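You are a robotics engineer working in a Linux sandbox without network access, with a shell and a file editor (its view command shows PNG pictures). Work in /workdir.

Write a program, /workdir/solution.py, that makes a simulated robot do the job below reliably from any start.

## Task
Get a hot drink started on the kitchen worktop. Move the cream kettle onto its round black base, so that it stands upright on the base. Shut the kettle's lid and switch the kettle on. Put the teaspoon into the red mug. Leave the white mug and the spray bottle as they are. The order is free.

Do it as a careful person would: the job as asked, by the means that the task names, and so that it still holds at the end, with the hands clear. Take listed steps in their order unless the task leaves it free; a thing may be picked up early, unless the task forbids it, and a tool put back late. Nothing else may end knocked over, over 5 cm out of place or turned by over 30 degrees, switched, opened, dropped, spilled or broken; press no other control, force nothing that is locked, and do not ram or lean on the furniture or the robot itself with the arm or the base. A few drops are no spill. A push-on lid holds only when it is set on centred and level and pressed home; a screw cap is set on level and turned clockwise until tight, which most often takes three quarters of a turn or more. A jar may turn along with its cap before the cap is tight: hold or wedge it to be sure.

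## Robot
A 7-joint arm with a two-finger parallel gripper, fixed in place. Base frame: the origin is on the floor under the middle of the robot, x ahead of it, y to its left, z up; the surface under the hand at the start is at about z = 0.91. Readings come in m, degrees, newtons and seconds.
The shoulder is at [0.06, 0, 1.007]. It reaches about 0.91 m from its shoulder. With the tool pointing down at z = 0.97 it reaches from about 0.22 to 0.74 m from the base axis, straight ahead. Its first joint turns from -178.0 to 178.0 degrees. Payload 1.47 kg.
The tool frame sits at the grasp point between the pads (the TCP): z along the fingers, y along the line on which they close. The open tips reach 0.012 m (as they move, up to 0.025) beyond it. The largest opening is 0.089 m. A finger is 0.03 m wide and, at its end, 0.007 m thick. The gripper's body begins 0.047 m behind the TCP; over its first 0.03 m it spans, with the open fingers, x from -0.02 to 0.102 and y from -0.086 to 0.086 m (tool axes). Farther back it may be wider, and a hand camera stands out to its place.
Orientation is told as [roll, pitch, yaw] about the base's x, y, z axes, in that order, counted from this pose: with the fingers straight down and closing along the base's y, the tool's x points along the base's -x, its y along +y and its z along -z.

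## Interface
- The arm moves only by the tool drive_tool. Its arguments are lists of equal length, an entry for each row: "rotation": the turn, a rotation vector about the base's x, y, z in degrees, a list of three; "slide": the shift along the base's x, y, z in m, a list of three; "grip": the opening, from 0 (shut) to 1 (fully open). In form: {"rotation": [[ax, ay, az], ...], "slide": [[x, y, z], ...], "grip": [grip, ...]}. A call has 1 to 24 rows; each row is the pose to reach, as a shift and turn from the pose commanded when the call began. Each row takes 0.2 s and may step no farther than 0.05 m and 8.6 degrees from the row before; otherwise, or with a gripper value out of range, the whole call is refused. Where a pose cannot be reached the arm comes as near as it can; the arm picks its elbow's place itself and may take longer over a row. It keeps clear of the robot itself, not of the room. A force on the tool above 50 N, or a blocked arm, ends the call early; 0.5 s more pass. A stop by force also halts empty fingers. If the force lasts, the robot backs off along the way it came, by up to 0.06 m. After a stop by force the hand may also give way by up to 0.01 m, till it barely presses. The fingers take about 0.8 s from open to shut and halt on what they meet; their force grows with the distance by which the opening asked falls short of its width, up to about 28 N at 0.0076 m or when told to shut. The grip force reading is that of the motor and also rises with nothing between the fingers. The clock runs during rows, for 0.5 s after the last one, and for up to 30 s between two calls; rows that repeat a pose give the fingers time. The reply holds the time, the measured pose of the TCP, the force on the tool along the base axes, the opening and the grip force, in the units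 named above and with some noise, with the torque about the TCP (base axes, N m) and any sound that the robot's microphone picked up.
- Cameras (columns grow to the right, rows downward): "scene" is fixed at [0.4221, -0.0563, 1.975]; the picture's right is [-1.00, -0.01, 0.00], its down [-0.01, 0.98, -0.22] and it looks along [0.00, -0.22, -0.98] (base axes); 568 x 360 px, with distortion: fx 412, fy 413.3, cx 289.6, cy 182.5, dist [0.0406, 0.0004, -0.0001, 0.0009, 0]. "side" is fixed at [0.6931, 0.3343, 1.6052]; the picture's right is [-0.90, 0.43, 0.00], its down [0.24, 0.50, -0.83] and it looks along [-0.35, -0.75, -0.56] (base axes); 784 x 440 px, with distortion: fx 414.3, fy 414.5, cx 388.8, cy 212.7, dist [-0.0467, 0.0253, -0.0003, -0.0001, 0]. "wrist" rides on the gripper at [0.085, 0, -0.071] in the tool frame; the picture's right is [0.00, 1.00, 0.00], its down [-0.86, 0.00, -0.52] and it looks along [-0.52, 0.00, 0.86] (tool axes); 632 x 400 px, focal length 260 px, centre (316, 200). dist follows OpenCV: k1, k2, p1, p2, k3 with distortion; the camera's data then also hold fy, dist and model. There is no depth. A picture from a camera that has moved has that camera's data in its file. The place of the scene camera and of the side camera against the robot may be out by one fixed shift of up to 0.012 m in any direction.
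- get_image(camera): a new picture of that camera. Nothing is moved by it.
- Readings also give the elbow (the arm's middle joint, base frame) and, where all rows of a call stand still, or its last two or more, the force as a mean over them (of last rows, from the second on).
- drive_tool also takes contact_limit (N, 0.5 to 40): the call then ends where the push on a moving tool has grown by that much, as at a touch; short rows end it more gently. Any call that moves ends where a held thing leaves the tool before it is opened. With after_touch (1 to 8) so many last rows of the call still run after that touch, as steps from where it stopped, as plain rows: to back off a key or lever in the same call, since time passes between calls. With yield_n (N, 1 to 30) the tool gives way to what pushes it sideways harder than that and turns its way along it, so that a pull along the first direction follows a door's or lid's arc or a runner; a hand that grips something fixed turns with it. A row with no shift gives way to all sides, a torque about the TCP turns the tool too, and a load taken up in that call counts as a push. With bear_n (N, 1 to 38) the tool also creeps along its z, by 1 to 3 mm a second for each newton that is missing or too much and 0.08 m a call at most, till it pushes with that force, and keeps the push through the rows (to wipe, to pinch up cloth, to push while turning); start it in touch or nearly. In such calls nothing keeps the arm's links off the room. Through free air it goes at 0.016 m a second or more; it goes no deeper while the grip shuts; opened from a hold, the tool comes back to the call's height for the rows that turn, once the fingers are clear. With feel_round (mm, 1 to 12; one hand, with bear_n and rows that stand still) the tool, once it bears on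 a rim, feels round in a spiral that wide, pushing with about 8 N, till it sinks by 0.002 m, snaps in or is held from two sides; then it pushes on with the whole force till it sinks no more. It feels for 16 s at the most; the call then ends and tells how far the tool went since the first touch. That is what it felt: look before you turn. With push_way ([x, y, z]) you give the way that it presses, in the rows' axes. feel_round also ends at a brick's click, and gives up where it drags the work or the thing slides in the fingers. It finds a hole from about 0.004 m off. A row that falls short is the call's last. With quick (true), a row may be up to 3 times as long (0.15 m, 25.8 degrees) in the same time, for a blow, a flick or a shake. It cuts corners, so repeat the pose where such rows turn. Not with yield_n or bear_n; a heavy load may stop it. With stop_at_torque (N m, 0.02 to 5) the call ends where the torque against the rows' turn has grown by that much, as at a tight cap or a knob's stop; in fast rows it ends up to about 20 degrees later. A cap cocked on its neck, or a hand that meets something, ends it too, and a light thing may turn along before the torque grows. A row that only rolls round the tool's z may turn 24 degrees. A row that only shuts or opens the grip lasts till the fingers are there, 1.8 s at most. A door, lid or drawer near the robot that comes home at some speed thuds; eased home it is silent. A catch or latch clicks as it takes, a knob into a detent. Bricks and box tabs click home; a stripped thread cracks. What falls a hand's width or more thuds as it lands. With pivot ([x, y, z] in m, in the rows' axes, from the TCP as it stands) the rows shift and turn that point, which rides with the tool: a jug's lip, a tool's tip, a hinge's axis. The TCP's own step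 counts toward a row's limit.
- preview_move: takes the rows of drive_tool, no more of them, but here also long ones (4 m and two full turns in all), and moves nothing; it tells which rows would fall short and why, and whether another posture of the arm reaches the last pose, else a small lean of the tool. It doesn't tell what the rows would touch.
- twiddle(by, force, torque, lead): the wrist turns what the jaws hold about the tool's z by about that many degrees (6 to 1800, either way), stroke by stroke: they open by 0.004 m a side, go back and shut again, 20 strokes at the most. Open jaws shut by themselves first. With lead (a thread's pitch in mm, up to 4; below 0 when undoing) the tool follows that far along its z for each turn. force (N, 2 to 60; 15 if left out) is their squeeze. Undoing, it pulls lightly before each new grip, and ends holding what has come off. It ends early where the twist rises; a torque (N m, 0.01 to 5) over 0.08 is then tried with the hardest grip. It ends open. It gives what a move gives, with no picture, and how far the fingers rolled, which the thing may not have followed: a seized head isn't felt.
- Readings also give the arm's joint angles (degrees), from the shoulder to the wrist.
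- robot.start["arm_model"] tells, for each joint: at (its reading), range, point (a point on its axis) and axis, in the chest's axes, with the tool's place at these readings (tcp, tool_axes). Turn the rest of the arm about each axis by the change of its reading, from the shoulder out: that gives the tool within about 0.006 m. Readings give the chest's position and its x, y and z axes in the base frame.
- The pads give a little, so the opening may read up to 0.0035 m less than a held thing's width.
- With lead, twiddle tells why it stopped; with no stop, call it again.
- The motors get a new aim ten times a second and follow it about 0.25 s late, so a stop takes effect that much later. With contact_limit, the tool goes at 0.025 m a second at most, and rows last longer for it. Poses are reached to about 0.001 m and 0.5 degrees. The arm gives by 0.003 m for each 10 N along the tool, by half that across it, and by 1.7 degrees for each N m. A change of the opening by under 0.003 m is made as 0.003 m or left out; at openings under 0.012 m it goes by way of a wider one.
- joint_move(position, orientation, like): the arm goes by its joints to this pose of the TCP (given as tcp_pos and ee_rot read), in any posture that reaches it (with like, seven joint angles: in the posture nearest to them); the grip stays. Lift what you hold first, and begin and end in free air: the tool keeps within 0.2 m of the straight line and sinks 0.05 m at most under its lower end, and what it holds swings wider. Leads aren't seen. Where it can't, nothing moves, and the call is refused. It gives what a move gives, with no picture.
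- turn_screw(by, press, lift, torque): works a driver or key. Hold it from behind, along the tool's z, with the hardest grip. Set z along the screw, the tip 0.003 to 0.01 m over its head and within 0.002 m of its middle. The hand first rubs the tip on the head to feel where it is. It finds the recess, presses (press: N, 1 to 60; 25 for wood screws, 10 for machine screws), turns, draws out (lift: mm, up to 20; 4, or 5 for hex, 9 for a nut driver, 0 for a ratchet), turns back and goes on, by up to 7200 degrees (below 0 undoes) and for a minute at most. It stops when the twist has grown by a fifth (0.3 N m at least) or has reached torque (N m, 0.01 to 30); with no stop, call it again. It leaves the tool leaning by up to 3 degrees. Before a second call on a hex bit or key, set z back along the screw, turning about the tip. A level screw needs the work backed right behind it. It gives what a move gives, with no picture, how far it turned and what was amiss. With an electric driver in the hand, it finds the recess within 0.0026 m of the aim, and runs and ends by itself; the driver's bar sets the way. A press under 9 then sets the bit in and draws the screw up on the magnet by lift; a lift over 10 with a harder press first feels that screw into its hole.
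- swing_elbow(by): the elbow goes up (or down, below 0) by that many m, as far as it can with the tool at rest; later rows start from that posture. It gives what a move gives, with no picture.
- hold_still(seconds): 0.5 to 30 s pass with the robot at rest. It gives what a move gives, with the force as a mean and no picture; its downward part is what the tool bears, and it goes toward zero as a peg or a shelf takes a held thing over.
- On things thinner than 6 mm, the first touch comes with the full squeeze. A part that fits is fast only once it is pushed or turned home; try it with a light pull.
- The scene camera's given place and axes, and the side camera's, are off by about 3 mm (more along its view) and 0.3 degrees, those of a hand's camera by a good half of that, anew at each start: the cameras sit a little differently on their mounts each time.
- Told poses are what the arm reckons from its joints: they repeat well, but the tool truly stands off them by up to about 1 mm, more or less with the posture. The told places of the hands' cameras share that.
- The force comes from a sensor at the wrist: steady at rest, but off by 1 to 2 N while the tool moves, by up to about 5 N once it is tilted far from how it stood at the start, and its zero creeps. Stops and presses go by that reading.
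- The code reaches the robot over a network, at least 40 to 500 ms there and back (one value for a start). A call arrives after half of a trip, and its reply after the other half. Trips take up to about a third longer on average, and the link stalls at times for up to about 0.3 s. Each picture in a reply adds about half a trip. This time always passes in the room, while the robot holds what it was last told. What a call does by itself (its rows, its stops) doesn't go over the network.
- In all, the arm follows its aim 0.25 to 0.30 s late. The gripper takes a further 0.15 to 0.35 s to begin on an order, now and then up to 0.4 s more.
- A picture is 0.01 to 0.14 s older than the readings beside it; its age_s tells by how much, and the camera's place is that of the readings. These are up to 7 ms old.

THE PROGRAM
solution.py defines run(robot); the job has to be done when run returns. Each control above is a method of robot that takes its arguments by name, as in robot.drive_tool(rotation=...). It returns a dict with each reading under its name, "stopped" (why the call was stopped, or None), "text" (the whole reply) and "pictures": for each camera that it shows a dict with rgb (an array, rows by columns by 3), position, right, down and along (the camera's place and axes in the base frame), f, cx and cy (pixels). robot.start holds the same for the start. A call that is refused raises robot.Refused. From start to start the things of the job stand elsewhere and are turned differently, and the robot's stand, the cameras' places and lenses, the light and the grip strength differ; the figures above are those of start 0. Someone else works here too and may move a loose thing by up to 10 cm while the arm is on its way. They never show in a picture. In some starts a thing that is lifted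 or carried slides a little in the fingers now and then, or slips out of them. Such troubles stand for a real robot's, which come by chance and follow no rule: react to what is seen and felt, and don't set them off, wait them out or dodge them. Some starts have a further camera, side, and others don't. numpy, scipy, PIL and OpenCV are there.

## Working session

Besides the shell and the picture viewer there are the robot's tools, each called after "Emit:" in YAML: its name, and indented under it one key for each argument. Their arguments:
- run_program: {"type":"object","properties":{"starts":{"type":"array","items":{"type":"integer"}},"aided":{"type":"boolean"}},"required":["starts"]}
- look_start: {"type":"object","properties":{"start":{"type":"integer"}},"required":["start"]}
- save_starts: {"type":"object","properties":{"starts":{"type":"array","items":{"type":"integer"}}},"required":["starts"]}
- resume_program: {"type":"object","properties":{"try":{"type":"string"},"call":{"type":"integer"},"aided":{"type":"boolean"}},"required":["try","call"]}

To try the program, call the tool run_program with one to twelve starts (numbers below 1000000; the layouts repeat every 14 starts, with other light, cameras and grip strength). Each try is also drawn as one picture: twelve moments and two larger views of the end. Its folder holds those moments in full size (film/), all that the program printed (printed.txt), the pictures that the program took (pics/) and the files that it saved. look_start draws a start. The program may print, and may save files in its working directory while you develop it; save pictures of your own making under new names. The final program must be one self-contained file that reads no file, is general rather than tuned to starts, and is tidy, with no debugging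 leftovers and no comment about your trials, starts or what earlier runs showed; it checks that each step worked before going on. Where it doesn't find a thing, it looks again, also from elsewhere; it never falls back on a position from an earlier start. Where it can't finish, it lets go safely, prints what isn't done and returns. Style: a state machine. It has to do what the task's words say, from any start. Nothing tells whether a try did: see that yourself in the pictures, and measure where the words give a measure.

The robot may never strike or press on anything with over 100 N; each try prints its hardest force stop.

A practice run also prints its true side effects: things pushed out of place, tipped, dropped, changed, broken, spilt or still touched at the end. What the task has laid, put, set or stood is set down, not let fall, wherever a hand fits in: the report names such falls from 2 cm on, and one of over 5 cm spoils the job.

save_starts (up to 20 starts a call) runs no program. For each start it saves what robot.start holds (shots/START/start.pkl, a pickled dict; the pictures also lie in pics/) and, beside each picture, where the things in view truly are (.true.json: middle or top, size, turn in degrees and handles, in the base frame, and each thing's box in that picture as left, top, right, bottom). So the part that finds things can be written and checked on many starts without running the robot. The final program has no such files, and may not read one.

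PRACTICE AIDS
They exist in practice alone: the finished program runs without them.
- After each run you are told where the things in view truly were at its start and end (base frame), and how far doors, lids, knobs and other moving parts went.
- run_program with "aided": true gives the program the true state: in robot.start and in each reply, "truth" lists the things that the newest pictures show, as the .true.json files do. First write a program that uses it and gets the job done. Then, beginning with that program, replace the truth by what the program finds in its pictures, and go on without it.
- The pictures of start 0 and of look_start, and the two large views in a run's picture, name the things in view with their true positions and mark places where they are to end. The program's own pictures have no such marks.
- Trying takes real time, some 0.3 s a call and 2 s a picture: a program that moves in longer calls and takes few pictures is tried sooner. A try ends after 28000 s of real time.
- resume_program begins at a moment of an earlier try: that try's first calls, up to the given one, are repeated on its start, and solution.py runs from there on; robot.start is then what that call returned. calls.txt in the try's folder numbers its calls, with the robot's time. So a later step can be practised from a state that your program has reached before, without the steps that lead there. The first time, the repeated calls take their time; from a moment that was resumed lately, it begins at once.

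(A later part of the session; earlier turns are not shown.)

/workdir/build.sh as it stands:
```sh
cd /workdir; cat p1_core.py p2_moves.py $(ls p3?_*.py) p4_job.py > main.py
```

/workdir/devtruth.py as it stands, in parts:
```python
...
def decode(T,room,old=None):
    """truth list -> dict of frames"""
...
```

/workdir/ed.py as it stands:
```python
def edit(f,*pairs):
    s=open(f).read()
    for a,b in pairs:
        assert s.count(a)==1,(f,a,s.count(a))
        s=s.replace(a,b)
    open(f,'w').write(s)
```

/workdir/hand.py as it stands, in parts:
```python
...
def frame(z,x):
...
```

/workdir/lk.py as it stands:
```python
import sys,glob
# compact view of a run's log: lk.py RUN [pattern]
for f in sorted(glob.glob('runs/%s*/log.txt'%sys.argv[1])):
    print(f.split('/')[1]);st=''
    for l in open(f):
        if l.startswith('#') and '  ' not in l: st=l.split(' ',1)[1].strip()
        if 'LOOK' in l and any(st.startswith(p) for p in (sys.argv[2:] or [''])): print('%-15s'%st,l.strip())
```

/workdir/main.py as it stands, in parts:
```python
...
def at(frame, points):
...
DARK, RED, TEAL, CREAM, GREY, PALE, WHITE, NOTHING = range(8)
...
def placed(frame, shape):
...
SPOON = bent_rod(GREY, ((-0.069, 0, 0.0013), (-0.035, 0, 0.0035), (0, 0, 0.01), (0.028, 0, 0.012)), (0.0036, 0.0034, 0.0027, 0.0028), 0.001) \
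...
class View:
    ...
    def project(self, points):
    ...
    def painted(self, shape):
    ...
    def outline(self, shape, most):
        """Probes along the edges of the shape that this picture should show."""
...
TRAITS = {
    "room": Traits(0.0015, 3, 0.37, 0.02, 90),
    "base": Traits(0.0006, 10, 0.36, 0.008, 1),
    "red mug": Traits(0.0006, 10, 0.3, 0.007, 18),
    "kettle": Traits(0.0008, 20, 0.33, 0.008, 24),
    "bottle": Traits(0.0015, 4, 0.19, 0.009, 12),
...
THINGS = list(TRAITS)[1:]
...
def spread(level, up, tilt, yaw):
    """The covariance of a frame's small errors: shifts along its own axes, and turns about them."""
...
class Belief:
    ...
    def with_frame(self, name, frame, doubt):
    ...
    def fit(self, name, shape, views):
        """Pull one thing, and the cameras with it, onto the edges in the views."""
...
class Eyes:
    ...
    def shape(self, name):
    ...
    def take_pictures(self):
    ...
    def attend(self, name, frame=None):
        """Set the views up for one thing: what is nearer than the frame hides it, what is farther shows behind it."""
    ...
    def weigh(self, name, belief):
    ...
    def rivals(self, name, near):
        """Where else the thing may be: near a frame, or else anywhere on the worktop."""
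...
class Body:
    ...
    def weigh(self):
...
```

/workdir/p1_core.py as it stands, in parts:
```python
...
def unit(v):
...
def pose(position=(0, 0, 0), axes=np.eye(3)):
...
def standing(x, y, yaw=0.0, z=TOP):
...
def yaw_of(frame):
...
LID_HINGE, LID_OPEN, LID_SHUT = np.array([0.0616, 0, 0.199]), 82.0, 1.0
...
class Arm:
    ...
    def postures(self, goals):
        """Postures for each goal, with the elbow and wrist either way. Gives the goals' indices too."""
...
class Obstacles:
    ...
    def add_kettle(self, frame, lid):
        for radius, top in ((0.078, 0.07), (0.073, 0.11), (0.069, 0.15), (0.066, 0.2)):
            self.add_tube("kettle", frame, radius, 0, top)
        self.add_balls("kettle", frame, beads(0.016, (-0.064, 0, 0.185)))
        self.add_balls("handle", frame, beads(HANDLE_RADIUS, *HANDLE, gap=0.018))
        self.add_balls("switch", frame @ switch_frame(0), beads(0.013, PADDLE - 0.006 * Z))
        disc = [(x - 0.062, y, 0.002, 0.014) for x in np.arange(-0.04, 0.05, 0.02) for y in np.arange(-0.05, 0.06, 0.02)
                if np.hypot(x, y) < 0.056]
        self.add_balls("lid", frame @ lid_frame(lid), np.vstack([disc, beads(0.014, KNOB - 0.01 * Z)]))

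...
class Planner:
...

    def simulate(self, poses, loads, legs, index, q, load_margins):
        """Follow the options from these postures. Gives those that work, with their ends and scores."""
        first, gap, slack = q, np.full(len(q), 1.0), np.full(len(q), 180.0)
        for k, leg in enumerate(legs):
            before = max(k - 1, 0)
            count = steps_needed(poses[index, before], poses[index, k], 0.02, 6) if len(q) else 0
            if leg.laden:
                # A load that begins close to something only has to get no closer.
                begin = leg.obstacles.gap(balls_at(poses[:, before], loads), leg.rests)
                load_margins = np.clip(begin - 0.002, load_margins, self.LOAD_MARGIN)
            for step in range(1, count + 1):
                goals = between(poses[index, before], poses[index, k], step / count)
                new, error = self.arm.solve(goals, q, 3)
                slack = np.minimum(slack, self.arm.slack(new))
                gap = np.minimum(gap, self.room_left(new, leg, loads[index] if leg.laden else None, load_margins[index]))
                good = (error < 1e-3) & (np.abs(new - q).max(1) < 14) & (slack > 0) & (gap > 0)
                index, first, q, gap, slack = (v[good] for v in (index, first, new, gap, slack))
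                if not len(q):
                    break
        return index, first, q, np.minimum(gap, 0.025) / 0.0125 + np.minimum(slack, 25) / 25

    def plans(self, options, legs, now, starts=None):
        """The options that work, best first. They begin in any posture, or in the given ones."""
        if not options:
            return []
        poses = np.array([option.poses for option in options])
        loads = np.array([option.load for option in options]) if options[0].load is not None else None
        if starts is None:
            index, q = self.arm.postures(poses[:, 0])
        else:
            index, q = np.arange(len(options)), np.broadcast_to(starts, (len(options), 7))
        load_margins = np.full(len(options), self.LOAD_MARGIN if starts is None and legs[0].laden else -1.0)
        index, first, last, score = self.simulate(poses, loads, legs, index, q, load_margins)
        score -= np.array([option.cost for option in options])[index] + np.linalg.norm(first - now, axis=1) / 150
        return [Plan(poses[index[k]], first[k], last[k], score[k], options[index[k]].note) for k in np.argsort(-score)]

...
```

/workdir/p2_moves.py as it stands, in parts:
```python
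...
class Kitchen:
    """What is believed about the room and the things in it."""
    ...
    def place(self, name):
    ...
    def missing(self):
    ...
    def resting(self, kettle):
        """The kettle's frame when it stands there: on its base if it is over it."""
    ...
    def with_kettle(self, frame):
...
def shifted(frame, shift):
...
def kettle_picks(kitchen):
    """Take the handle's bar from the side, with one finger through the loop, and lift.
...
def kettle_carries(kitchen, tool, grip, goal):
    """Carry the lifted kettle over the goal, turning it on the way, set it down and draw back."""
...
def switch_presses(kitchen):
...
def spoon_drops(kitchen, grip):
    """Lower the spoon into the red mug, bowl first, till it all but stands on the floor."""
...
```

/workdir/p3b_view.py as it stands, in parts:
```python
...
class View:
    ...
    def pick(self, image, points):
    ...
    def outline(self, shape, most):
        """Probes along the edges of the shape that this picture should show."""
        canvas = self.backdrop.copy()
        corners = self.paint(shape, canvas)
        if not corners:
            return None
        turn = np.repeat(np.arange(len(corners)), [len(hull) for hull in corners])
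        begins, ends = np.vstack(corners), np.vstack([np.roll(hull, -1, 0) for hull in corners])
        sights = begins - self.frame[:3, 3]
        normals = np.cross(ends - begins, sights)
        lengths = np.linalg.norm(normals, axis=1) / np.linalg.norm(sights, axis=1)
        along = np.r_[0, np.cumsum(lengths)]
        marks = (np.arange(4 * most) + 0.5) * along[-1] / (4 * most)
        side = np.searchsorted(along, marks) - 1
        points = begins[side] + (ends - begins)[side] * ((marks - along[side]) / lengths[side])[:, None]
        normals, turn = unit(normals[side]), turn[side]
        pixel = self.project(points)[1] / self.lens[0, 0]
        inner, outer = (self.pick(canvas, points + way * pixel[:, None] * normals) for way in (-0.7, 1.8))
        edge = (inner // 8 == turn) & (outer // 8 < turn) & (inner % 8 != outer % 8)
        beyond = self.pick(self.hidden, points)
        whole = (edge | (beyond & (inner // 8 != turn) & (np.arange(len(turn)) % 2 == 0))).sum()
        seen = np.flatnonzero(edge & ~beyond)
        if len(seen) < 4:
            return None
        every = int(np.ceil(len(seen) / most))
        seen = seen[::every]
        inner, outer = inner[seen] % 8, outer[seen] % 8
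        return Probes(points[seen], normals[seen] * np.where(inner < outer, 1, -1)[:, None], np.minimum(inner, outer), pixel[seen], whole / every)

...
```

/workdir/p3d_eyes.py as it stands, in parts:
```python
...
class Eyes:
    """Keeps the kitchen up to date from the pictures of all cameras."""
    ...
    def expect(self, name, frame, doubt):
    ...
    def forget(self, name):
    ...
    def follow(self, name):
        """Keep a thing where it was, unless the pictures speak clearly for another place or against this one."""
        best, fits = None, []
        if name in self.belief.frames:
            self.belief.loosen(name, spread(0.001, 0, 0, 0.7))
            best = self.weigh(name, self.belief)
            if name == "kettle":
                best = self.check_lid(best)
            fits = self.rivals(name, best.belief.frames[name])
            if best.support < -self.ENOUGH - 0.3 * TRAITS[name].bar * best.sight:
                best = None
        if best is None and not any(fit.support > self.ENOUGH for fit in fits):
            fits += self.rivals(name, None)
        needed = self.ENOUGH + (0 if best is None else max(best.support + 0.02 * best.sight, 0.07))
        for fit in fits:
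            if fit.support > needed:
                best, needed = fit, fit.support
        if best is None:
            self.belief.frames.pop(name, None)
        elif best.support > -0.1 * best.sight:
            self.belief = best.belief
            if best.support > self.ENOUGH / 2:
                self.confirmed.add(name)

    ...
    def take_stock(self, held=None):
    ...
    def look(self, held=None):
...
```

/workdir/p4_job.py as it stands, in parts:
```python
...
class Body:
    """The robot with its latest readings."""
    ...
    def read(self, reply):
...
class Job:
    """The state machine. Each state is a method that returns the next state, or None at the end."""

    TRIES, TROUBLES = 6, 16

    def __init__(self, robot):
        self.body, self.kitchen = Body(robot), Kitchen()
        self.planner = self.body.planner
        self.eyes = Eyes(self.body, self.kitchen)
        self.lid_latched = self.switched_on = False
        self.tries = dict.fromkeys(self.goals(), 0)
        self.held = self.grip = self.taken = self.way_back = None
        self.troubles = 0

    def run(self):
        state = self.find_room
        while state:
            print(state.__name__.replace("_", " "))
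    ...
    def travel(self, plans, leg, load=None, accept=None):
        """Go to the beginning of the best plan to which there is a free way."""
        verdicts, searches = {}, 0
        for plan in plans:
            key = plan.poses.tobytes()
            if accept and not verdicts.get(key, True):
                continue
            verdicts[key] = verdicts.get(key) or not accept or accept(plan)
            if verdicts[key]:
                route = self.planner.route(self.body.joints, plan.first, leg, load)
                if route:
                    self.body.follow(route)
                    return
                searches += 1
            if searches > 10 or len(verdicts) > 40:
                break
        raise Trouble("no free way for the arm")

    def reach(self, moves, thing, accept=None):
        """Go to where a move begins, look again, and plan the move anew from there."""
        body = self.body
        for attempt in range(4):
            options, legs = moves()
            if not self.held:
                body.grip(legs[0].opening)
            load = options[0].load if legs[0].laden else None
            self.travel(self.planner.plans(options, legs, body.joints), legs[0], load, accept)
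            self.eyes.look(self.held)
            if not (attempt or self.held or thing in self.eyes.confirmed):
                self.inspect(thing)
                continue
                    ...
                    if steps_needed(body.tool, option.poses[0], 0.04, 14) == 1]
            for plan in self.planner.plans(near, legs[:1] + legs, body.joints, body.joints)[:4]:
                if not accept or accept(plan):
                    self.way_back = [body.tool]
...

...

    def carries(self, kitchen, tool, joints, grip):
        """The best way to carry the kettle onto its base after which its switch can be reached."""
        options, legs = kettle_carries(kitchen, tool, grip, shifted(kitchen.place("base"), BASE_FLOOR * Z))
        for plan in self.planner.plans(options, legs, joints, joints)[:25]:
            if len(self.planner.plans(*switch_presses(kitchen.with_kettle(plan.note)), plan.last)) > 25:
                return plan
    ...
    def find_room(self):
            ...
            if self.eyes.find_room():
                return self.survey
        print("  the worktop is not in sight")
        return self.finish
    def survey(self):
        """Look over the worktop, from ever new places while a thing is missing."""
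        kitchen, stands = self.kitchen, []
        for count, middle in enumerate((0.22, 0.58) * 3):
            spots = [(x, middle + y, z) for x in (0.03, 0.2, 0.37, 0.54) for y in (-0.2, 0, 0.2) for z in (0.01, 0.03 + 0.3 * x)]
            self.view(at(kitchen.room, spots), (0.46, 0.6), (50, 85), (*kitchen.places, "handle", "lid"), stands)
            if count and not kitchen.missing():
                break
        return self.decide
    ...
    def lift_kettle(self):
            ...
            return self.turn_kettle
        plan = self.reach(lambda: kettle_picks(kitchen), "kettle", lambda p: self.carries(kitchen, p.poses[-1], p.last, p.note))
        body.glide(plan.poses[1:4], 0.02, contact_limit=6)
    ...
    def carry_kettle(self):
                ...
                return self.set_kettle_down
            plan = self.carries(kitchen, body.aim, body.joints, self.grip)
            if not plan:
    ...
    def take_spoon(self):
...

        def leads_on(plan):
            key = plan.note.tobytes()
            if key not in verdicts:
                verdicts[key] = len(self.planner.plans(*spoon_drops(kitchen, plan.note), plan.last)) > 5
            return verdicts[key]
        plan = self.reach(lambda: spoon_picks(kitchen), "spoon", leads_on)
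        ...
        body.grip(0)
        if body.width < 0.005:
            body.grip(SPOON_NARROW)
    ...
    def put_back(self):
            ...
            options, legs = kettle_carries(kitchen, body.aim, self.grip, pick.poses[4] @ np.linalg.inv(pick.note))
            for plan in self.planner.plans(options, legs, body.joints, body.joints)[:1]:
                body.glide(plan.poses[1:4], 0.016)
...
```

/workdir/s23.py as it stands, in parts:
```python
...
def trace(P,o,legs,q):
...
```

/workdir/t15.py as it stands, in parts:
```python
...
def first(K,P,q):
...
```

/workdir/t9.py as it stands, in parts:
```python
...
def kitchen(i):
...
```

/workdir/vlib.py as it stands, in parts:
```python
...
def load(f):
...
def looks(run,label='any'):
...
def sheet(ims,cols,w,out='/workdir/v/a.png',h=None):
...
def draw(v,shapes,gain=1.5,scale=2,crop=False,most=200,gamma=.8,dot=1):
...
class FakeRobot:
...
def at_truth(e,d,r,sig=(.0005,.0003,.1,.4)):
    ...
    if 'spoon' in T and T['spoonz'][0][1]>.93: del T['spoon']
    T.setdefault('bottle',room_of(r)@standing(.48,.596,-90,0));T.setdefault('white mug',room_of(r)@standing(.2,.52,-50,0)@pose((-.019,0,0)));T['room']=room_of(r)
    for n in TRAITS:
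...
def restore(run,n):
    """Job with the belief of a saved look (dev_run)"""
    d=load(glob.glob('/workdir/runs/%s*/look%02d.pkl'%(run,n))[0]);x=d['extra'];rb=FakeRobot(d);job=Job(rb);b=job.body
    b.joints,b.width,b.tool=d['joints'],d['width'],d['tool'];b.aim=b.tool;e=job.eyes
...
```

```bash
cd /workdir && export OMP_NUM_THREADS=1 && python3 lk.py 026_start21 | head -8; cat > s24.py <<'E'
from s23 import *
job,d,T=restore(sys.argv[1],int(sys.argv[2]));b,k,P=job.body,job.kitchen,job.planner;k.lid=LID_SHUT
opts,legs=kettle_picks(k);pl=P.plans(opts,legs,b.joints);print(len(pl))
for o in opts:
    i,q=P.arm.postures(o.poses[0][None]);print(len(q),[trace(P,o,legs,x)[:130] for x in q[:1]])
for p in pl[:60:2][:4]:
    oo,ll=kettle_carries(k,p.poses[-1],p.note,shifted(k.place('base'),BASE_FLOOR*Z));print(len(P.plans(oo,ll,p.last,p.last)),trace(P,oo[33],ll,p.last))
E
python3 s24.py 026_start21 5 | cut -c1-200; grep -n -B12 -A3 "missed the spoon" runs/026_start20/log.txt | cut -c1-150 | grep -v '#.. drive3 t.*w0.0297'; grep -A16 "^#.* take spoon" runs/026_start21/log.txt | cut -c1-150 | head -36
```

```text
026_start21
find room       LOOK00  ba:3/ re:190/-51 ke:3/0 bo:? wh:? sp:3/1 lid+0 room 7
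survey          LOOK01  ba:3/ re:5/0 ke:3/0 bo:?~ wh:? sp:2/1 lid+0 room 5
survey          LOOK02  ba:2/ re:3/0 ke:1/0 bo:?~ wh:? sp:1/0 lid+0 room 3
tip lid         LOOK03  ba:2/ re:192/-51 ke:1/0 bo:242/-71~ wh:? sp:1/1 lid+0 room 3
tip lid         LOOK04  ba:2/~ re:192/-51 ke:1/0 bo:242/-70~ wh:? sp:1/1 lid-1 room 2
press lid       LOOK05  ba:1/ re:192/-51 ke:1/0 bo:242/-70~ wh:? sp:1/1 lid-1 room 2
survey          LOOK06  ba:3/ re:4/-0 ke:1/0 bo:? wh:? sp:1/0 lid+1 room 3
0
8 ['leg3 1/1 err0.0000 slack-0 gap26 dq1 q[ -55   21    0   78 -169  -40  164] | bottle 41 | bottle 34 | top -62']
7 ['leg3 1/1 err0.0000 slack-0 gap26 dq1 q[ -55   21    0   78 -169  -40  -16] | bottle 41 | bottle 34 | top -62']
8 ['leg4 1/2 err0.0000 slack3 gap-33 dq3 q[ -58   16    3   84 -166  -33  161] | bottle 44 | bottle 32 | bottle -29']
6 ['leg4 1/2 err0.0000 slack3 gap-33 dq3 q[ -58   16    3   84 -166  -33  -19] | bottle 44 | bottle 32 | bottle -29']
10 ['leg4 1/2 err0.0000 slack9 gap-33 dq4 q[ -72   11   16   94 -160  -22  152] | bottle 47 | bottle 31 | bottle -29']
10 ['leg4 1/2 err0.0000 slack9 gap-33 dq4 q[ -72   11   16   94 -160  -22  -28] | bottle 47 | bottle 31 | bottle -29']
9 ['leg4 1/2 err0.0000 slack38 gap-33 dq9 q[-57   3  -6 128 -49 -22  39] | bottle 53 | bottle 30 | bottle -29']
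8 ['leg4 1/2 err0.0000 slack28 gap-33 dq9 q[ -57    3   -6  128  -49  -22 -141] | bottle 53 | bottle 30 | bottle -29']
0 []
0 []
0 []
0 []
0 []
0 []
0 []
0 []
49-   LOOK11  ba:1/ re:1/-1 ke:1/1 bo:?~ wh:? sp:1/-0 lid+1 room 1
50-#68 decide
51-#68 take spoon
52-   #69 drive3 t125 p[0.235, -0.3, 1.161] F[1, 0, 0] w0.0300   K[0.385, -0.117]/0.926/0 l-0 s0
53-   LOOK12  ba:2/~ re:2/-1 ke:1/1 bo:3/-1 wh:1/2 sp:1/-0 lid+1 room 1
54-   #78 drive5 t139 p[0.372, 0.124, 0.96] F[0, 0, 0] w0.0300   K[0.385, -0.117]/0.926/0 l-0 s0 S[0.907, 0.928]/13
55-   #79 drive5 t141 p[0.372, 0.124, 0.948] F[0, 0, 0] w0.0300   K[0.385, -0.117]/0.926/0 l-0 s0 S[0.907, 0.928]/13
56-   #80 drive15 t144 p[0.372, 0.124, 0.942] F[0, 0, 0] w0.0300 stopped in row 11: the force on the tool changed by as much as was asked; the command
57-   #81 drive3 t145 p[0.372, 0.124, 0.942] F[0, -1, -1] w0.0160   K[0.385, -0.117]/0.926/0 l-0 s0 S[0.907, 0.928]/13
58-   #82 drive6 t147 p[0.372, 0.124, 0.941] F[0, 0, 0] w0.0160 stopped in row 5: the force on the tool changed by as much as was asked; the commanded
59-   #83 drive3 t149 p[0.372, 0.124, 0.941] F[0, 0, 0] w0.0000   K[0.385, -0.117]/0.926/0 l-0 s0 S[0.907, 0.928]/13
60-   #84 drive3 t150 p[0.372, 0.124, 0.941] F[0, 0, 0] w0.0160   K[0.385, -0.117]/0.926/0 l-0 s0 S[0.907, 0.928]/13
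61:#84   trouble: the fingers missed the spoon
62-#84 recover
63-   #85 drive6 t154 p[0.373, 0.125, 1.013] F[0, 0, 0] w0.0160   K[0.385, -0.117]/0.926/0 l-0 s0 S[0.907, 0.928]/13
64-#85 survey
#51 take spoon
   #52 drive3 t99 p[0.405, -0.029, 1.401] F[-1, 0, 0] w0.0304   K[0.53, -0.389]/0.91/0 l-0 s0
   LOOK08  ba:3/ re:192/-51 ke:1/1 bo:241/-69~ wh:? sp:2/0 lid+1 room 2
   #59 drive5 t111 p[0.385, -0.113, 0.954] F[0, 0, 0] w0.0304   K[0.53, -0.389]/0.91/0 l-0 s0
   #60 drive5 t113 p[0.386, -0.114, 0.941] F[0, 0, 0] w0.0304   K[0.53, -0.389]/0.91/0 l-0 s0
   #61 drive15 t116 p[0.386, -0.114, 0.937] F[0, 0, 1] w0.0304 stopped in row 11: the force on the tool changed by as much as was asked; the commanded
   #62 drive3 t118 p[0.386, -0.114, 0.937] F[0, 0, 1] w0.0163   K[0.53, -0.389]/0.91/0 l-0 s0
   #63 drive3 t120 p[0.386, -0.114, 0.937] F[0, 0, 0] w0.0077   K[0.53, -0.389]/0.91/0 l-0 s0 S[0.91, 0.925]/1
   #64 drive8 t122 p[0.386, -0.114, 0.986] F[0, 0, 0] w0.0041   K[0.53, -0.389]/0.91/0 l-0 s0 S[0.906, 0.937]/12
#64 put spoon
   #65 joint t123 p[0.386, -0.114, 0.986] F[0, 0, 0] w0.0000 the held thing left the tool; the commanded pose is now the measured one  dq16.0
#65   trouble: a move was stopped: the held thing left the tool; the commanded pose is now the measured one
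#65 recover
#65   the spoon slipped out
   #66 drive6 t127 p[0.392, -0.112, 1.057] F[0, 0, 0] w0.0000   K[0.53, -0.389]/0.91/0 l-0 s0 S[0.907, 0.928]/13
#66 survey
   #67 drive3 t130 p[0.392, -0.112, 1.056] F[0, 0, 0] w0.0887   K[0.53, -0.389]/0.91/0 l-0 s0 S[0.907, 0.928]/13
--
#86 take spoon
   #87 drive3 t166 p[0.476, 0.037, 1.328] F[-1, 0, 1] w0.0304   K[0.53, -0.389]/0.91/0 l-0 s0 S[0.907, 0.928]/13
   LOOK13  ba:3/ re:193/-51 ke:1/1 bo:240/-68~ wh:? sp:1/1 lid+1 room 2
   #98 drive5 t184 p[0.395, -0.114, 0.959] F[0, 0, 0] w0.0304   K[0.53, -0.389]/0.91/0 l-0 s0 S[0.907, 0.928]/13
   #99 drive5 t186 p[0.395, -0.114, 0.946] F[0, 0, 0] w0.0304   K[0.53, -0.389]/0.91/0 l-0 s0 S[0.907, 0.928]/13
   #100 drive15 t188 p[0.396, -0.113, 0.941] F[0, 0, 0] w0.0304 stopped in row 9: the force on the tool changed by as much as was asked; the commanded
   #101 drive3 t190 p[0.396, -0.113, 0.941] F[0, 0, 0] w0.0163   K[0.53, -0.389]/0.91/0 l-0 s0 S[0.907, 0.928]/13
   #102 drive6 t192 p[0.396, -0.114, 0.941] F[0, 0, 1] w0.0163 stopped in row 3: the force on the tool changed by as much as was asked; the commanded 
   #103 drive3 t194 p[0.396, -0.114, 0.941] F[0, 0, 0] w0.0032   K[0.53, -0.389]/0.91/0 l-0 s0 S[0.9, 0.942]/82
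   #104 drive3 t196 p[0.396, -0.114, 0.941] F[0, 0, 0] w0.0160   K[0.53, -0.389]/0.91/0 l-0 s0 S[0.907, 0.928]/13
#104   trouble: the fingers missed the spoon
#104 recover
   #105 drive6 t200 p[0.395, -0.113, 1.011] F[0, 0, 0] w0.0160   K[0.53, -0.389]/0.91/0 l-0 s0 S[0.907, 0.928]/13
#105 survey
   #106 drive3 t202 p[0.395, -0.113, 1.01] F[0, 0, 0] w0.0887   K[0.53, -0.389]/0.91/0 l-0 s0 S[0.907, 0.928]/13
   LOOK14  ba:3/ re:4/0 ke:1/1 bo:?~ wh:? sp:5/3 lid+1 room 2
   LOOK15  ba:3/ re:3/0 ke:0/1 bo:?~ wh:? sp:2/2 lid+1 room 2
--
```

```bash
cd /workdir && export OMP_NUM_THREADS=1; cat exp_spoon.py | head -50; cat > s25.py <<'E'
from vlib import *
import sys
for f in sorted(glob.glob('runs/%s*/look*.pkl'%sys.argv[1])):
    d=pickle.load(open(f,'rb'))
    if d['label']!='take spoon' or 'spoon' not in d['extra']['belief'][0]: continue
    S=d['extra']['belief'][0]['spoon'];G=np.linalg.inv(S)@d['tool'];z=G[:3,2];T=devtruth.decode(d['truth'],d['extra']['room'])
    print(f[5:],'tilt %.0f bank %.0f'%(np.degrees(np.arctan2(z[0],-z[2])),np.degrees(np.arcsin(z[1]))),'cam side %.0f'%G[0,0],T.get('spoonz'))
E
python3 s25.py 02[56]
```

```text
import sys; sys.path.insert(0,'/workdir')
import main, devtruth, pickle
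from main import *
def run(robot):
    tap=devtruth.Tap(robot,False);b=Body(tap);K=Kitchen();K.room=turned(Z,-45)@pose((.28,-.40,TOP));K.lid=0;P=b.planner;b.opening=.03
    def sp(): return [t for t in tap.truth if t['name']=='teaspoon'][0]
    def rep(tag,s0):
        t=sp();c=at(np.linalg.inv(s0),t['centre'])*1000
        return '%s w%.1f F%.1f z%.1f c(%.0f %.0f) foot%.0f/%.0f tilt%d yaw%+d'%(tag,b.width*1000,b.force[2],(b.tool[2,3]+lowest_tip(b.tool[:3,:3])[2]-TOP)*1000,c[0],c[1],*((np.array(t['foot_top_z'])-TOP)*1000),t['tilt'],wrap(t['yaw']-yaw_of(s0)))
    for tilt,along,op,extra in PARAMS:
        s0=devtruth.decode(tap.truth,K.room)['spoon']
        _,axes=next(leaning([tilt],[180],[ROLL]));hold=s0@pose(along*X-lowest_tip(axes),axes)
        r=[]
        try:
            b.grip(op);b.glide([shifted(hold,.04*Z)]);b.glide([shifted(hold,.006*Z)],.01);b.touch(.012,3,.0007);r+=[rep('touch',s0)]
            if extra: b.rows([shifted(b.aim,extra*Z)])
            b.grip(0);r+=[rep('shut',s0)];a=b.aim
            b.glide([shifted(a,.015*Z)],.005);r+=[rep('up',s0)];b.glide([shifted(a,.04*Z)],.01);b.weigh();r+=[rep('high',s0)];b.glide([shifted(a,.001*Z)],.01)
        except Trouble as e: r+=['TROUBLE '+str(e)[:60]]
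        b.grip(op);b.glide([shifted(hold,.04*Z)])
        print('tilt',tilt,'along',along,'op',op,'extra',extra,'\n    '+'\n    '.join(r))
ROLL=0
PARAMS=[(15,-.036,.03,0),(5,-.036,.03,0),(5,-.02,.03,0),(15,-.02,.03,0),(15,-.005,.03,0),(27,-.02,.03,0),(0,-.01,.03,0),(15,-.05,.03,0),(15,-.036,.02,0)]
025_start15/look12.pkl tilt 15 bank 0 cam side 1 ([0.91, 0.924], 0)
025_start25/look12.pkl tilt 5 bank -0 cam side 1 ([0.91, 0.924], 0)
026_start16/look12.pkl tilt 5 bank -0 cam side 1 ([0.91, 0.924], 0)
026_start17/look12.pkl tilt 5 bank -0 cam side 1 ([0.91, 0.924], 0)
026_start18/look12.pkl tilt 15 bank 0 cam side -1 ([0.91, 0.924], 0)
026_start19/look12.pkl tilt 15 bank 0 cam side -1 ([0.91, 0.924], 0)
026_start20/look12.pkl tilt 25 bank -14 cam side 1 ([0.91, 0.924], 0)
026_start20/look16.pkl tilt 5 bank 0 cam side 1 ([0.907, 0.928], 13)
026_start20/look17.pkl tilt 15 bank -7 cam side 1 ([0.907, 0.928], 13)
026_start20/look18.pkl tilt 5 bank 0 cam side 1 ([0.907, 0.928], 13)
026_start21/look08.pkl tilt 5 bank -0 cam side 1 ([0.91, 0.924], 0)
026_start21/look13.pkl tilt 15 bank 9 cam side -1 ([0.907, 0.928], 13)
026_start21/look18.pkl tilt 5 bank 0 cam side 1 ([0.907, 0.928], 13)
```

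```bash
cd /workdir && export OMP_NUM_THREADS=1 && cat > s26.py <<'E'
from vlib import *
import sys
ims=[]
for n in map(int,sys.argv[3:]):
    job,d,T=restore(sys.argv[1],n);e=job.eyes;e.take_pictures();name=sys.argv[2]
    f=e.weigh(name,e.belief);print(n,round(f.support,2),{k:np.round(v,2).tolist() for k,v in f.findings.items()})
    for v in e.views: ims.append(draw(v,[placed(e.belief.frames[name],e.shape(name))],gain=1.1,scale=1,gamma=1))
sheet(ims,2,632)
E
python3 s26.py 026_start21 bottle 0 2 6
```

```text
0 0.1 {'scene': [1.0, 0.22], 'wrist': [1.0, 0.25]}
2 -0.18 {'scene': [1.0, 0.16], 'wrist': [1.0, 0.04]}
6 0.1 {'scene': [1.0, 0.19], 'wrist': [1.0, 0.27]}
```

View /workdir/v/a.png

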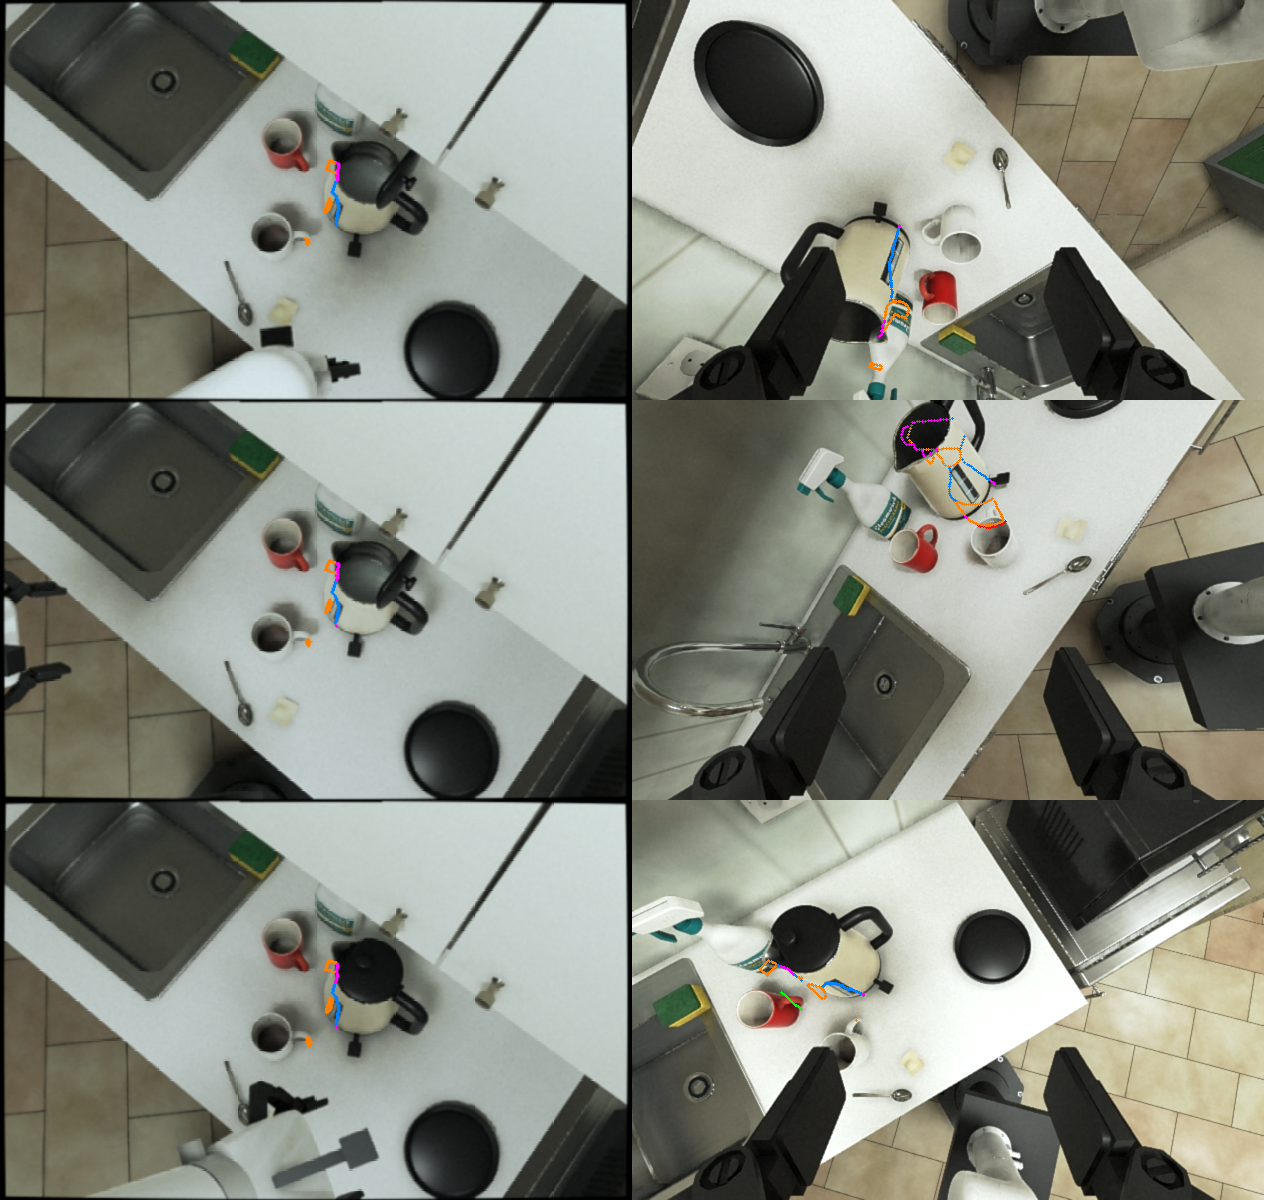

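```bash
cd /workdir && export OMP_NUM_THREADS=1 && python3 - <<'E'
from ed import edit
edit('p3b_view.py',
('''        edge = (inner // 8 == turn) & (outer // 8 < turn) & (inner % 8 != outer % 8)
''','''        edge = (inner // 8 == turn) & (outer // 8 < turn) & np.where(outer < 0, inner % 8 < outer % 8, inner % 8 != outer % 8)
'''))
edit('p3d_eyes.py',
('''        if best is None and not any(fit.support > self.ENOUGH for fit in fits):
''','''        doubted = best is None or (best.support < self.ENOUGH and best.sight > 0.8)
        if doubted and not any(fit.support > 2 * self.ENOUGH for fit in fits):
'''))
edit('p1_core.py',
('def simulate(self, poses, loads, legs, index, q, load_margins):','def simulate(self, poses, loads, legs, index, q, load_margins, give):'),
('& (slack > 0) & (gap > 0)','& (slack > -1000 * give) & (gap > -give)'),
('''    def plans(self, options, legs, now, starts=None):
        """The options that work, best first. They begin in any posture, or in the given ones."""''','''    def plans(self, options, legs, now, starts=None, give=0.0):
        """The options that work, best first. They begin in any posture, or in the given ones.

        The margins give by so much, so that a plan once begun outlasts small corrections.
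        """'''),
('index, q, load_margins)\n        score','index, q, load_margins, give)\n        score'))
edit('p4_job.py',
('verdicts.get(key) or not accept or accept(plan)','verdicts.get(key) or not accept or accept(plan, 0.0)'),
('''            for plan in self.planner.plans(near, legs[:1] + legs, body.joints, body.joints)[:4]:
                if not accept or accept(plan):''','''            for plan in self.planner.plans(near, legs[:1] + legs, body.joints, body.joints, self.GIVE)[:4]:
                if not accept or accept(plan, self.GIVE):'''),
('TRIES, TROUBLES = 6, 16','TRIES, TROUBLES, GIVE = 6, 16, 0.002'),
('def carries(self, kitchen, tool, joints, grip):','def carries(self, kitchen, tool, joints, grip, give=0.0):'),
('''        for plan in self.planner.plans(options, legs, joints, joints)[:25]:
            if len(self.planner.plans(*switch_presses(kitchen.with_kettle(plan.note)), plan.last)) > 25:''','''        for plan in self.planner.plans(options, legs, joints, joints, give)[:25]:
            if len(self.planner.plans(*switch_presses(kitchen.with_kettle(plan.note)), plan.last)) > 25 - 4000 * give:'''),
('''"kettle", lambda p: self.carries(kitchen, p.poses[-1], p.last, p.note))''','''"kettle",
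                          lambda pick, give: self.carries(kitchen, pick.poses[-1], pick.last, pick.note, give))'''),
('plan = self.carries(kitchen, body.aim, body.joints, self.grip)','plan = self.carries(kitchen, body.aim, body.joints, self.grip, 2 * self.GIVE)'),
('''self.planner.plans(options, legs, body.joints, body.joints)[:1]''','''self.planner.plans(options, legs, body.joints, body.joints, 2 * self.GIVE)[:1]'''),
('''        def leads_on(plan):
            key = plan.note.tobytes()
            if key not in verdicts:
                verdicts[key] = len(self.planner.plans(*spoon_drops(kitchen, plan.note), plan.last)) > 5
''','''        def leads_on(pick, give):
            key = pick.note.tobytes()
            if key not in verdicts:
                verdicts[key] = len(self.planner.plans(*spoon_drops(kitchen, pick.note), pick.last, give=give)) > 5
'''),
('if body.width < 0.005:','if body.width < 0.0025:'),
('''        self.way_back = None
        return self.put_spoon
''','''        self.way_back = None
        if abs(body.width - self.taken.width) > 0.0015:
            print("  the spoon shifts in the fingers")
            return self.let_go
        return self.put_spoon
'''),
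('''        kitchen, stands = self.kitchen, []
''','''        kitchen, stands, seen = self.kitchen, [], set()
'''),
('''            if count and not kitchen.missing():
''','''            seen |= self.eyes.confirmed
            if count and not kitchen.missing() and seen >= set(kitchen.places):
'''))
s=open('p4_job.py').read()
s=s.replace("return self.survey\n        print","return self.survey\n        print")
open('p4_job.py','w').write(s)
E
sh build.sh; cat > s27.py <<'E'
# replay the looks of dev_run runs through Eyes; prints only anomalies
from vlib import *
import sys
def replay(r):
    ds=list(looks(r));rb=FakeRobot(ds[0]);b=Body(rb);k=Kitchen();e=Eyes(b,k);room=ds[0]['extra']['room'];out=[];t0=time.time()
    for i,d in enumerate(ds):
        rb.d=d;b.joints,b.width,b.tool=d['joints'],d['width'],d['tool'];x=d['extra'];T=devtruth.decode(d['truth'],room);lab=d['label']
        T.setdefault('bottle',room@standing(.48,.596,-90,0));T.setdefault('white mug',room@standing(.2,.52,-50,0)@pose((-.019,0,0)))
        k.switch=T.get('switch',0);k.spoon_in_mug|=lab=='inspect mug'
        if i and lab=='tip lid' and x['lid']<5: k.lid=LID_SHUT
        if i==0: assert e.find_room()
        elif x['held']=='kettle': e.expect('kettle',x['belief'][0]['kettle'],spread(.002,.002,1,2));e.take_pictures();e.take_stock('kettle')
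        else:
            if ds[i-1]['extra']['held']=='kettle': e.expect('kettle',k.resting(k.places['kettle']),spread(.006,.0015,.8,5))
            if x['held']: e.forget('spoon')
            e.look(x['held'])
        bad=''
        for n in THINGS:
            if n==x['held'] or (n=='spoon' and k.spoon_in_mug): continue
            if n not in k.places: bad+=' %s:--'%n[:2]
            elif n in T:
                E=np.linalg.inv(T[n])@k.places[n];dd=np.linalg.norm(E[:2,3])*1000;yy=0 if n=='base' else yaw_of(E)
                if dd>(12 if n=='bottle' or i==0 else 5.5) or abs(yy)>(400 if n=='bottle' or i==0 else 20 if 'mug' in n else 3): bad+=' %s:%.0f/%.0f%s'%(n[:2],dd,yy,'' if n in e.confirmed else '~')
        if abs(k.lid-T.get('lid',k.lid))>9: bad+=' LID'
        if bad: out.append('%d%s%s'%(i,lab[:2],bad))
    print(r.split('/')[-1],len(e.tints),'%.0fs'%(time.time()-t0),' | '.join(out)[:420],flush=True)
R=[r for p in sys.argv[2:] for r in sorted(glob.glob('/workdir/runs/%s*'%p))]
for r in R[int(sys.argv[1])::2]: replay(r)
E
cat > rep.sh <<'E'
export OMP_NUM_THREADS=1; python3 s27.py 0 "$@" > o1.txt 2>&1 & python3 s27.py 1 "$@" > o2.txt 2>&1; wait; sort o1.txt o2.txt
E
sh rep.sh 025 026; python3 lk.py 026_start20 take surv | tail -8
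```

```text
025_start15 2 35s 
025_start25 2 25s 
026_start16 2 25s 1su wh:2/90 | 2su wh:2/26 | 3ti wh:2/26~ | 4ti wh:2/26 | 5pr wh:2/111 | 6li wh:2/111~ | 7ca wh:2/111~ | 8ca wh:2/111 | 9ca wh:1/111 | 10se wh:1/111 | 11in wh:1/111 | 12ta wh:1/111 | 13pu wh:1/111~ | 14pu wh:1/111 | 15in wh:1/111~ | 16pr wh:1/111 | 17in wh:1/111
026_start17 2 25s 0fi bo:94/-77 | 1su wh:4/95 | 2su wh:3/95 | 3ti wh:3/95 | 4ti wh:3/95 | 5pr wh:3/95~ | 6li wh:3/95 | 7ca wh:3/95 | 8ca wh:3/95 | 9ca wh:3/95 | 10se wh:3/95 | 11in wh:3/95~ | 12ta wh:2/95
026_start18 2 28s 0fi bo:--
026_start19 3 40s 
026_start20 2 51s 13su sp:-- | 14su sp:-- | 21in wh:1/-71 | 22pr wh:1/-71 | 23in wh:1/-71
026_start21 2 43s 0fi bo:-- | 1su wh:3/76 | 21in wh:2/-125 | 22su wh:2/135 | 25su wh:2/94 | 26su wh:2/94
survey          LOOK02  ba:1/ re:2/-1 ke:1/-1 bo:? wh:1/3 sp:1/-0 lid+0 room 1
take spoon      LOOK12  ba:2/~ re:2/-1 ke:1/1 bo:3/-1 wh:1/2 sp:1/-0 lid+1 room 1
survey          LOOK13  ba:2/ re:2/-1 ke:1/1 bo:?~ wh:? sp:-- lid+1 room 1
survey          LOOK14  ba:1/ re:2/-1 ke:1/1 bo:? wh:1/1 sp:-- lid+1 room 1
survey          LOOK15  ba:1/ re:2/-1 ke:0/1 bo:? wh:? sp:1/1 lid+1 room 1
take spoon      LOOK16  ba:1/ re:2/-1 ke:1/1 bo:3/-1~ wh:2/1 sp:1/2~ lid+1 room 1
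take spoon      LOOK17  ba:1/ re:2/-1 ke:1/1 bo:3/-1~ wh:1/1 sp:1/2 lid+1 room 1
take spoon      LOOK18  ba:1/ re:2/-1 ke:1/1 bo:3/-1~ wh:2/1 sp:1/2~ lid+1 room 1
```

```bash
cd /workdir && export OMP_NUM_THREADS=1 && cat > s28.py <<'E'
from vlib import *
ims=[];ims2=[]
for run,n in (('026_start16',1),('026_start16',5),('026_start17',2),('026_start21',21)):
    job,d,T=restore(run,n);e=job.eyes;e.take_pictures();W=d['extra']['room']@standing(.2,.52,-50,0)@pose((-.019,0,0))
    for v in e.views[:2]:
        c,dep=v.project(at(W,[0,0,.05]));h=int(.22*v.lens[0,0]/max(dep,.1));c=tuple(np.clip(c,0,v.size-1).tolist())
        cr=lambda a: cv2.resize(cv2.getRectSubPix(a,(h,h),c),(190,190),interpolation=cv2.INTER_CUBIC)
        ims.append(cr(np.uint8(np.clip(v.image,0,255))));ims2.append(cr(np.uint8(255*v.plain[WHITE])))
ims3=[]
for run,n in (('026_start20',13),('026_start20',14),('026_start20',16),('026_start20',17)):
    job,d,T=restore(run,n);e=job.eyes;e.take_pictures()
    e.belief=e.belief.with_frame('spoon',T['spoon'],spread(.002,.0003,.05,2));f=e.weigh('spoon',e.belief);print(n,round(f.support,2),{k:np.round(v,2).tolist() for k,v in f.findings.items()})
    for v in e.views[:2]: ims3.append(draw(v,[placed(f.belief.frames['spoon'],SPOON)],gain=1,scale=4,gamma=1,crop=True,most=50))
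sheet(ims+ims2+ims3,8,190,h=190)
E
python3 s28.py
```

```text
13 -0.07 {'scene': [1.01, 0.55]}
14 -0.0 {'scene': [0.89, 0.5], 'wrist': [0.89, 0.71]}
16 -0.0 {'wrist': [1.01, 0.44]}
17 0.09 {'wrist': [1.0, 0.56]}
```

View /workdir/v/a.png

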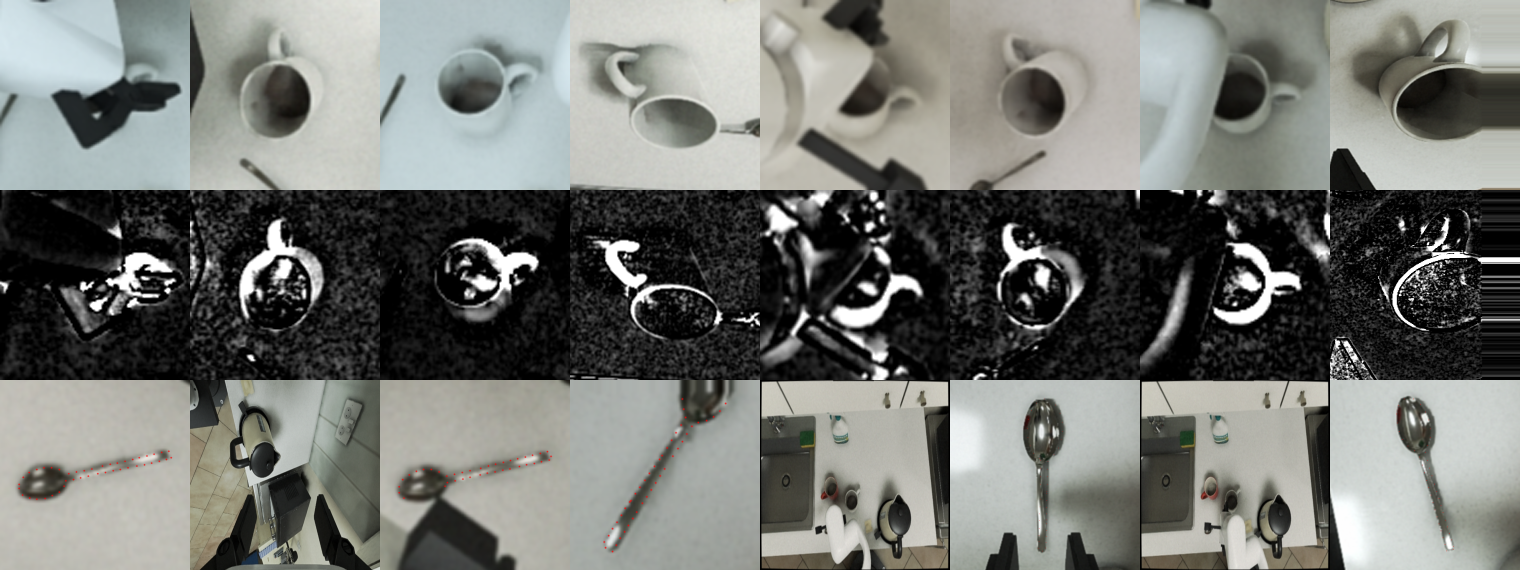

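```bash
cd /workdir && export OMP_NUM_THREADS=1 && cat > s29.py <<'E'
from vlib import *
import sys
out=[];L={}
for run in sorted(glob.glob('runs/02[56]*')):
  for n in (0,1,2,6):
    job,d,T=restore(run[5:],n);e=job.eyes;e.take_pictures()
    if n==2:
      for name in TRAITS:
        if name not in e.belief.frames: continue
        e.attend(name,e.belief.frames[name])
        for v in e.views:
            p=v.outline(placed(e.belief.frames[name],e.shape(name)),150)
            if p is not None and len(p.points)>.5*p.whole:
                g=np.linalg.norm(np.cross(np.diff(p.points,axis=0),unit(p.points[1:]-v.frame[:3,3])),axis=1);L.setdefault(name,[]).append(np.median(g)*p.whole)
    if 'spoon' not in T: continue
    for v in e.views: v.blank|=cv2.dilate(np.uint8(v.painted(placed(T['spoon'],SPOON))>=0),np.ones((5,5)))>0
    f=max(e.rivals('spoon',None),key=lambda f:f.support+.2*f.sight);F=f.belief.frames['spoon'];e.attend('spoon',F)
    v=max(e.views,key=lambda v:np.prod(f.findings.get(v.name,(0,0))))
    im=cv2.resize(draw(v,[placed(F,SPOON)],gain=1,scale=4,gamma=1,crop=True,most=40),(190,190));a=f.support/f.sight+.62
    cv2.putText(im,'%.2f s%.1f'%(a,f.sight),(3,15),0,.5,(0,0,255),2);cv2.putText(im,'%.2f %.2f'%tuple((np.linalg.inv(d['extra']['room'])@F)[:2,3]),(3,185),0,.5,(0,128,0),2);out.append((a,im))
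out.sort(key=lambda x:-x[0]);sheet([i for a,i in out[:24]],8,190,h=190)
print({k:np.percentile(v,(10,50,90)).round(2).tolist() for k,v in L.items()})
E
python3 s29.py
```

```text
{'room': [2.41, 2.96, 3.2], 'base': [0.34, 0.52, 0.56], 'red mug': [0.4, 0.42, 0.53], 'kettle': [1.19, 1.39, 1.54], 'bottle': [0.43, 0.53, 0.58], 'white mug': [0.24, 0.28, 0.38], 'spoon': [0.27, 0.29, 0.3]}
```

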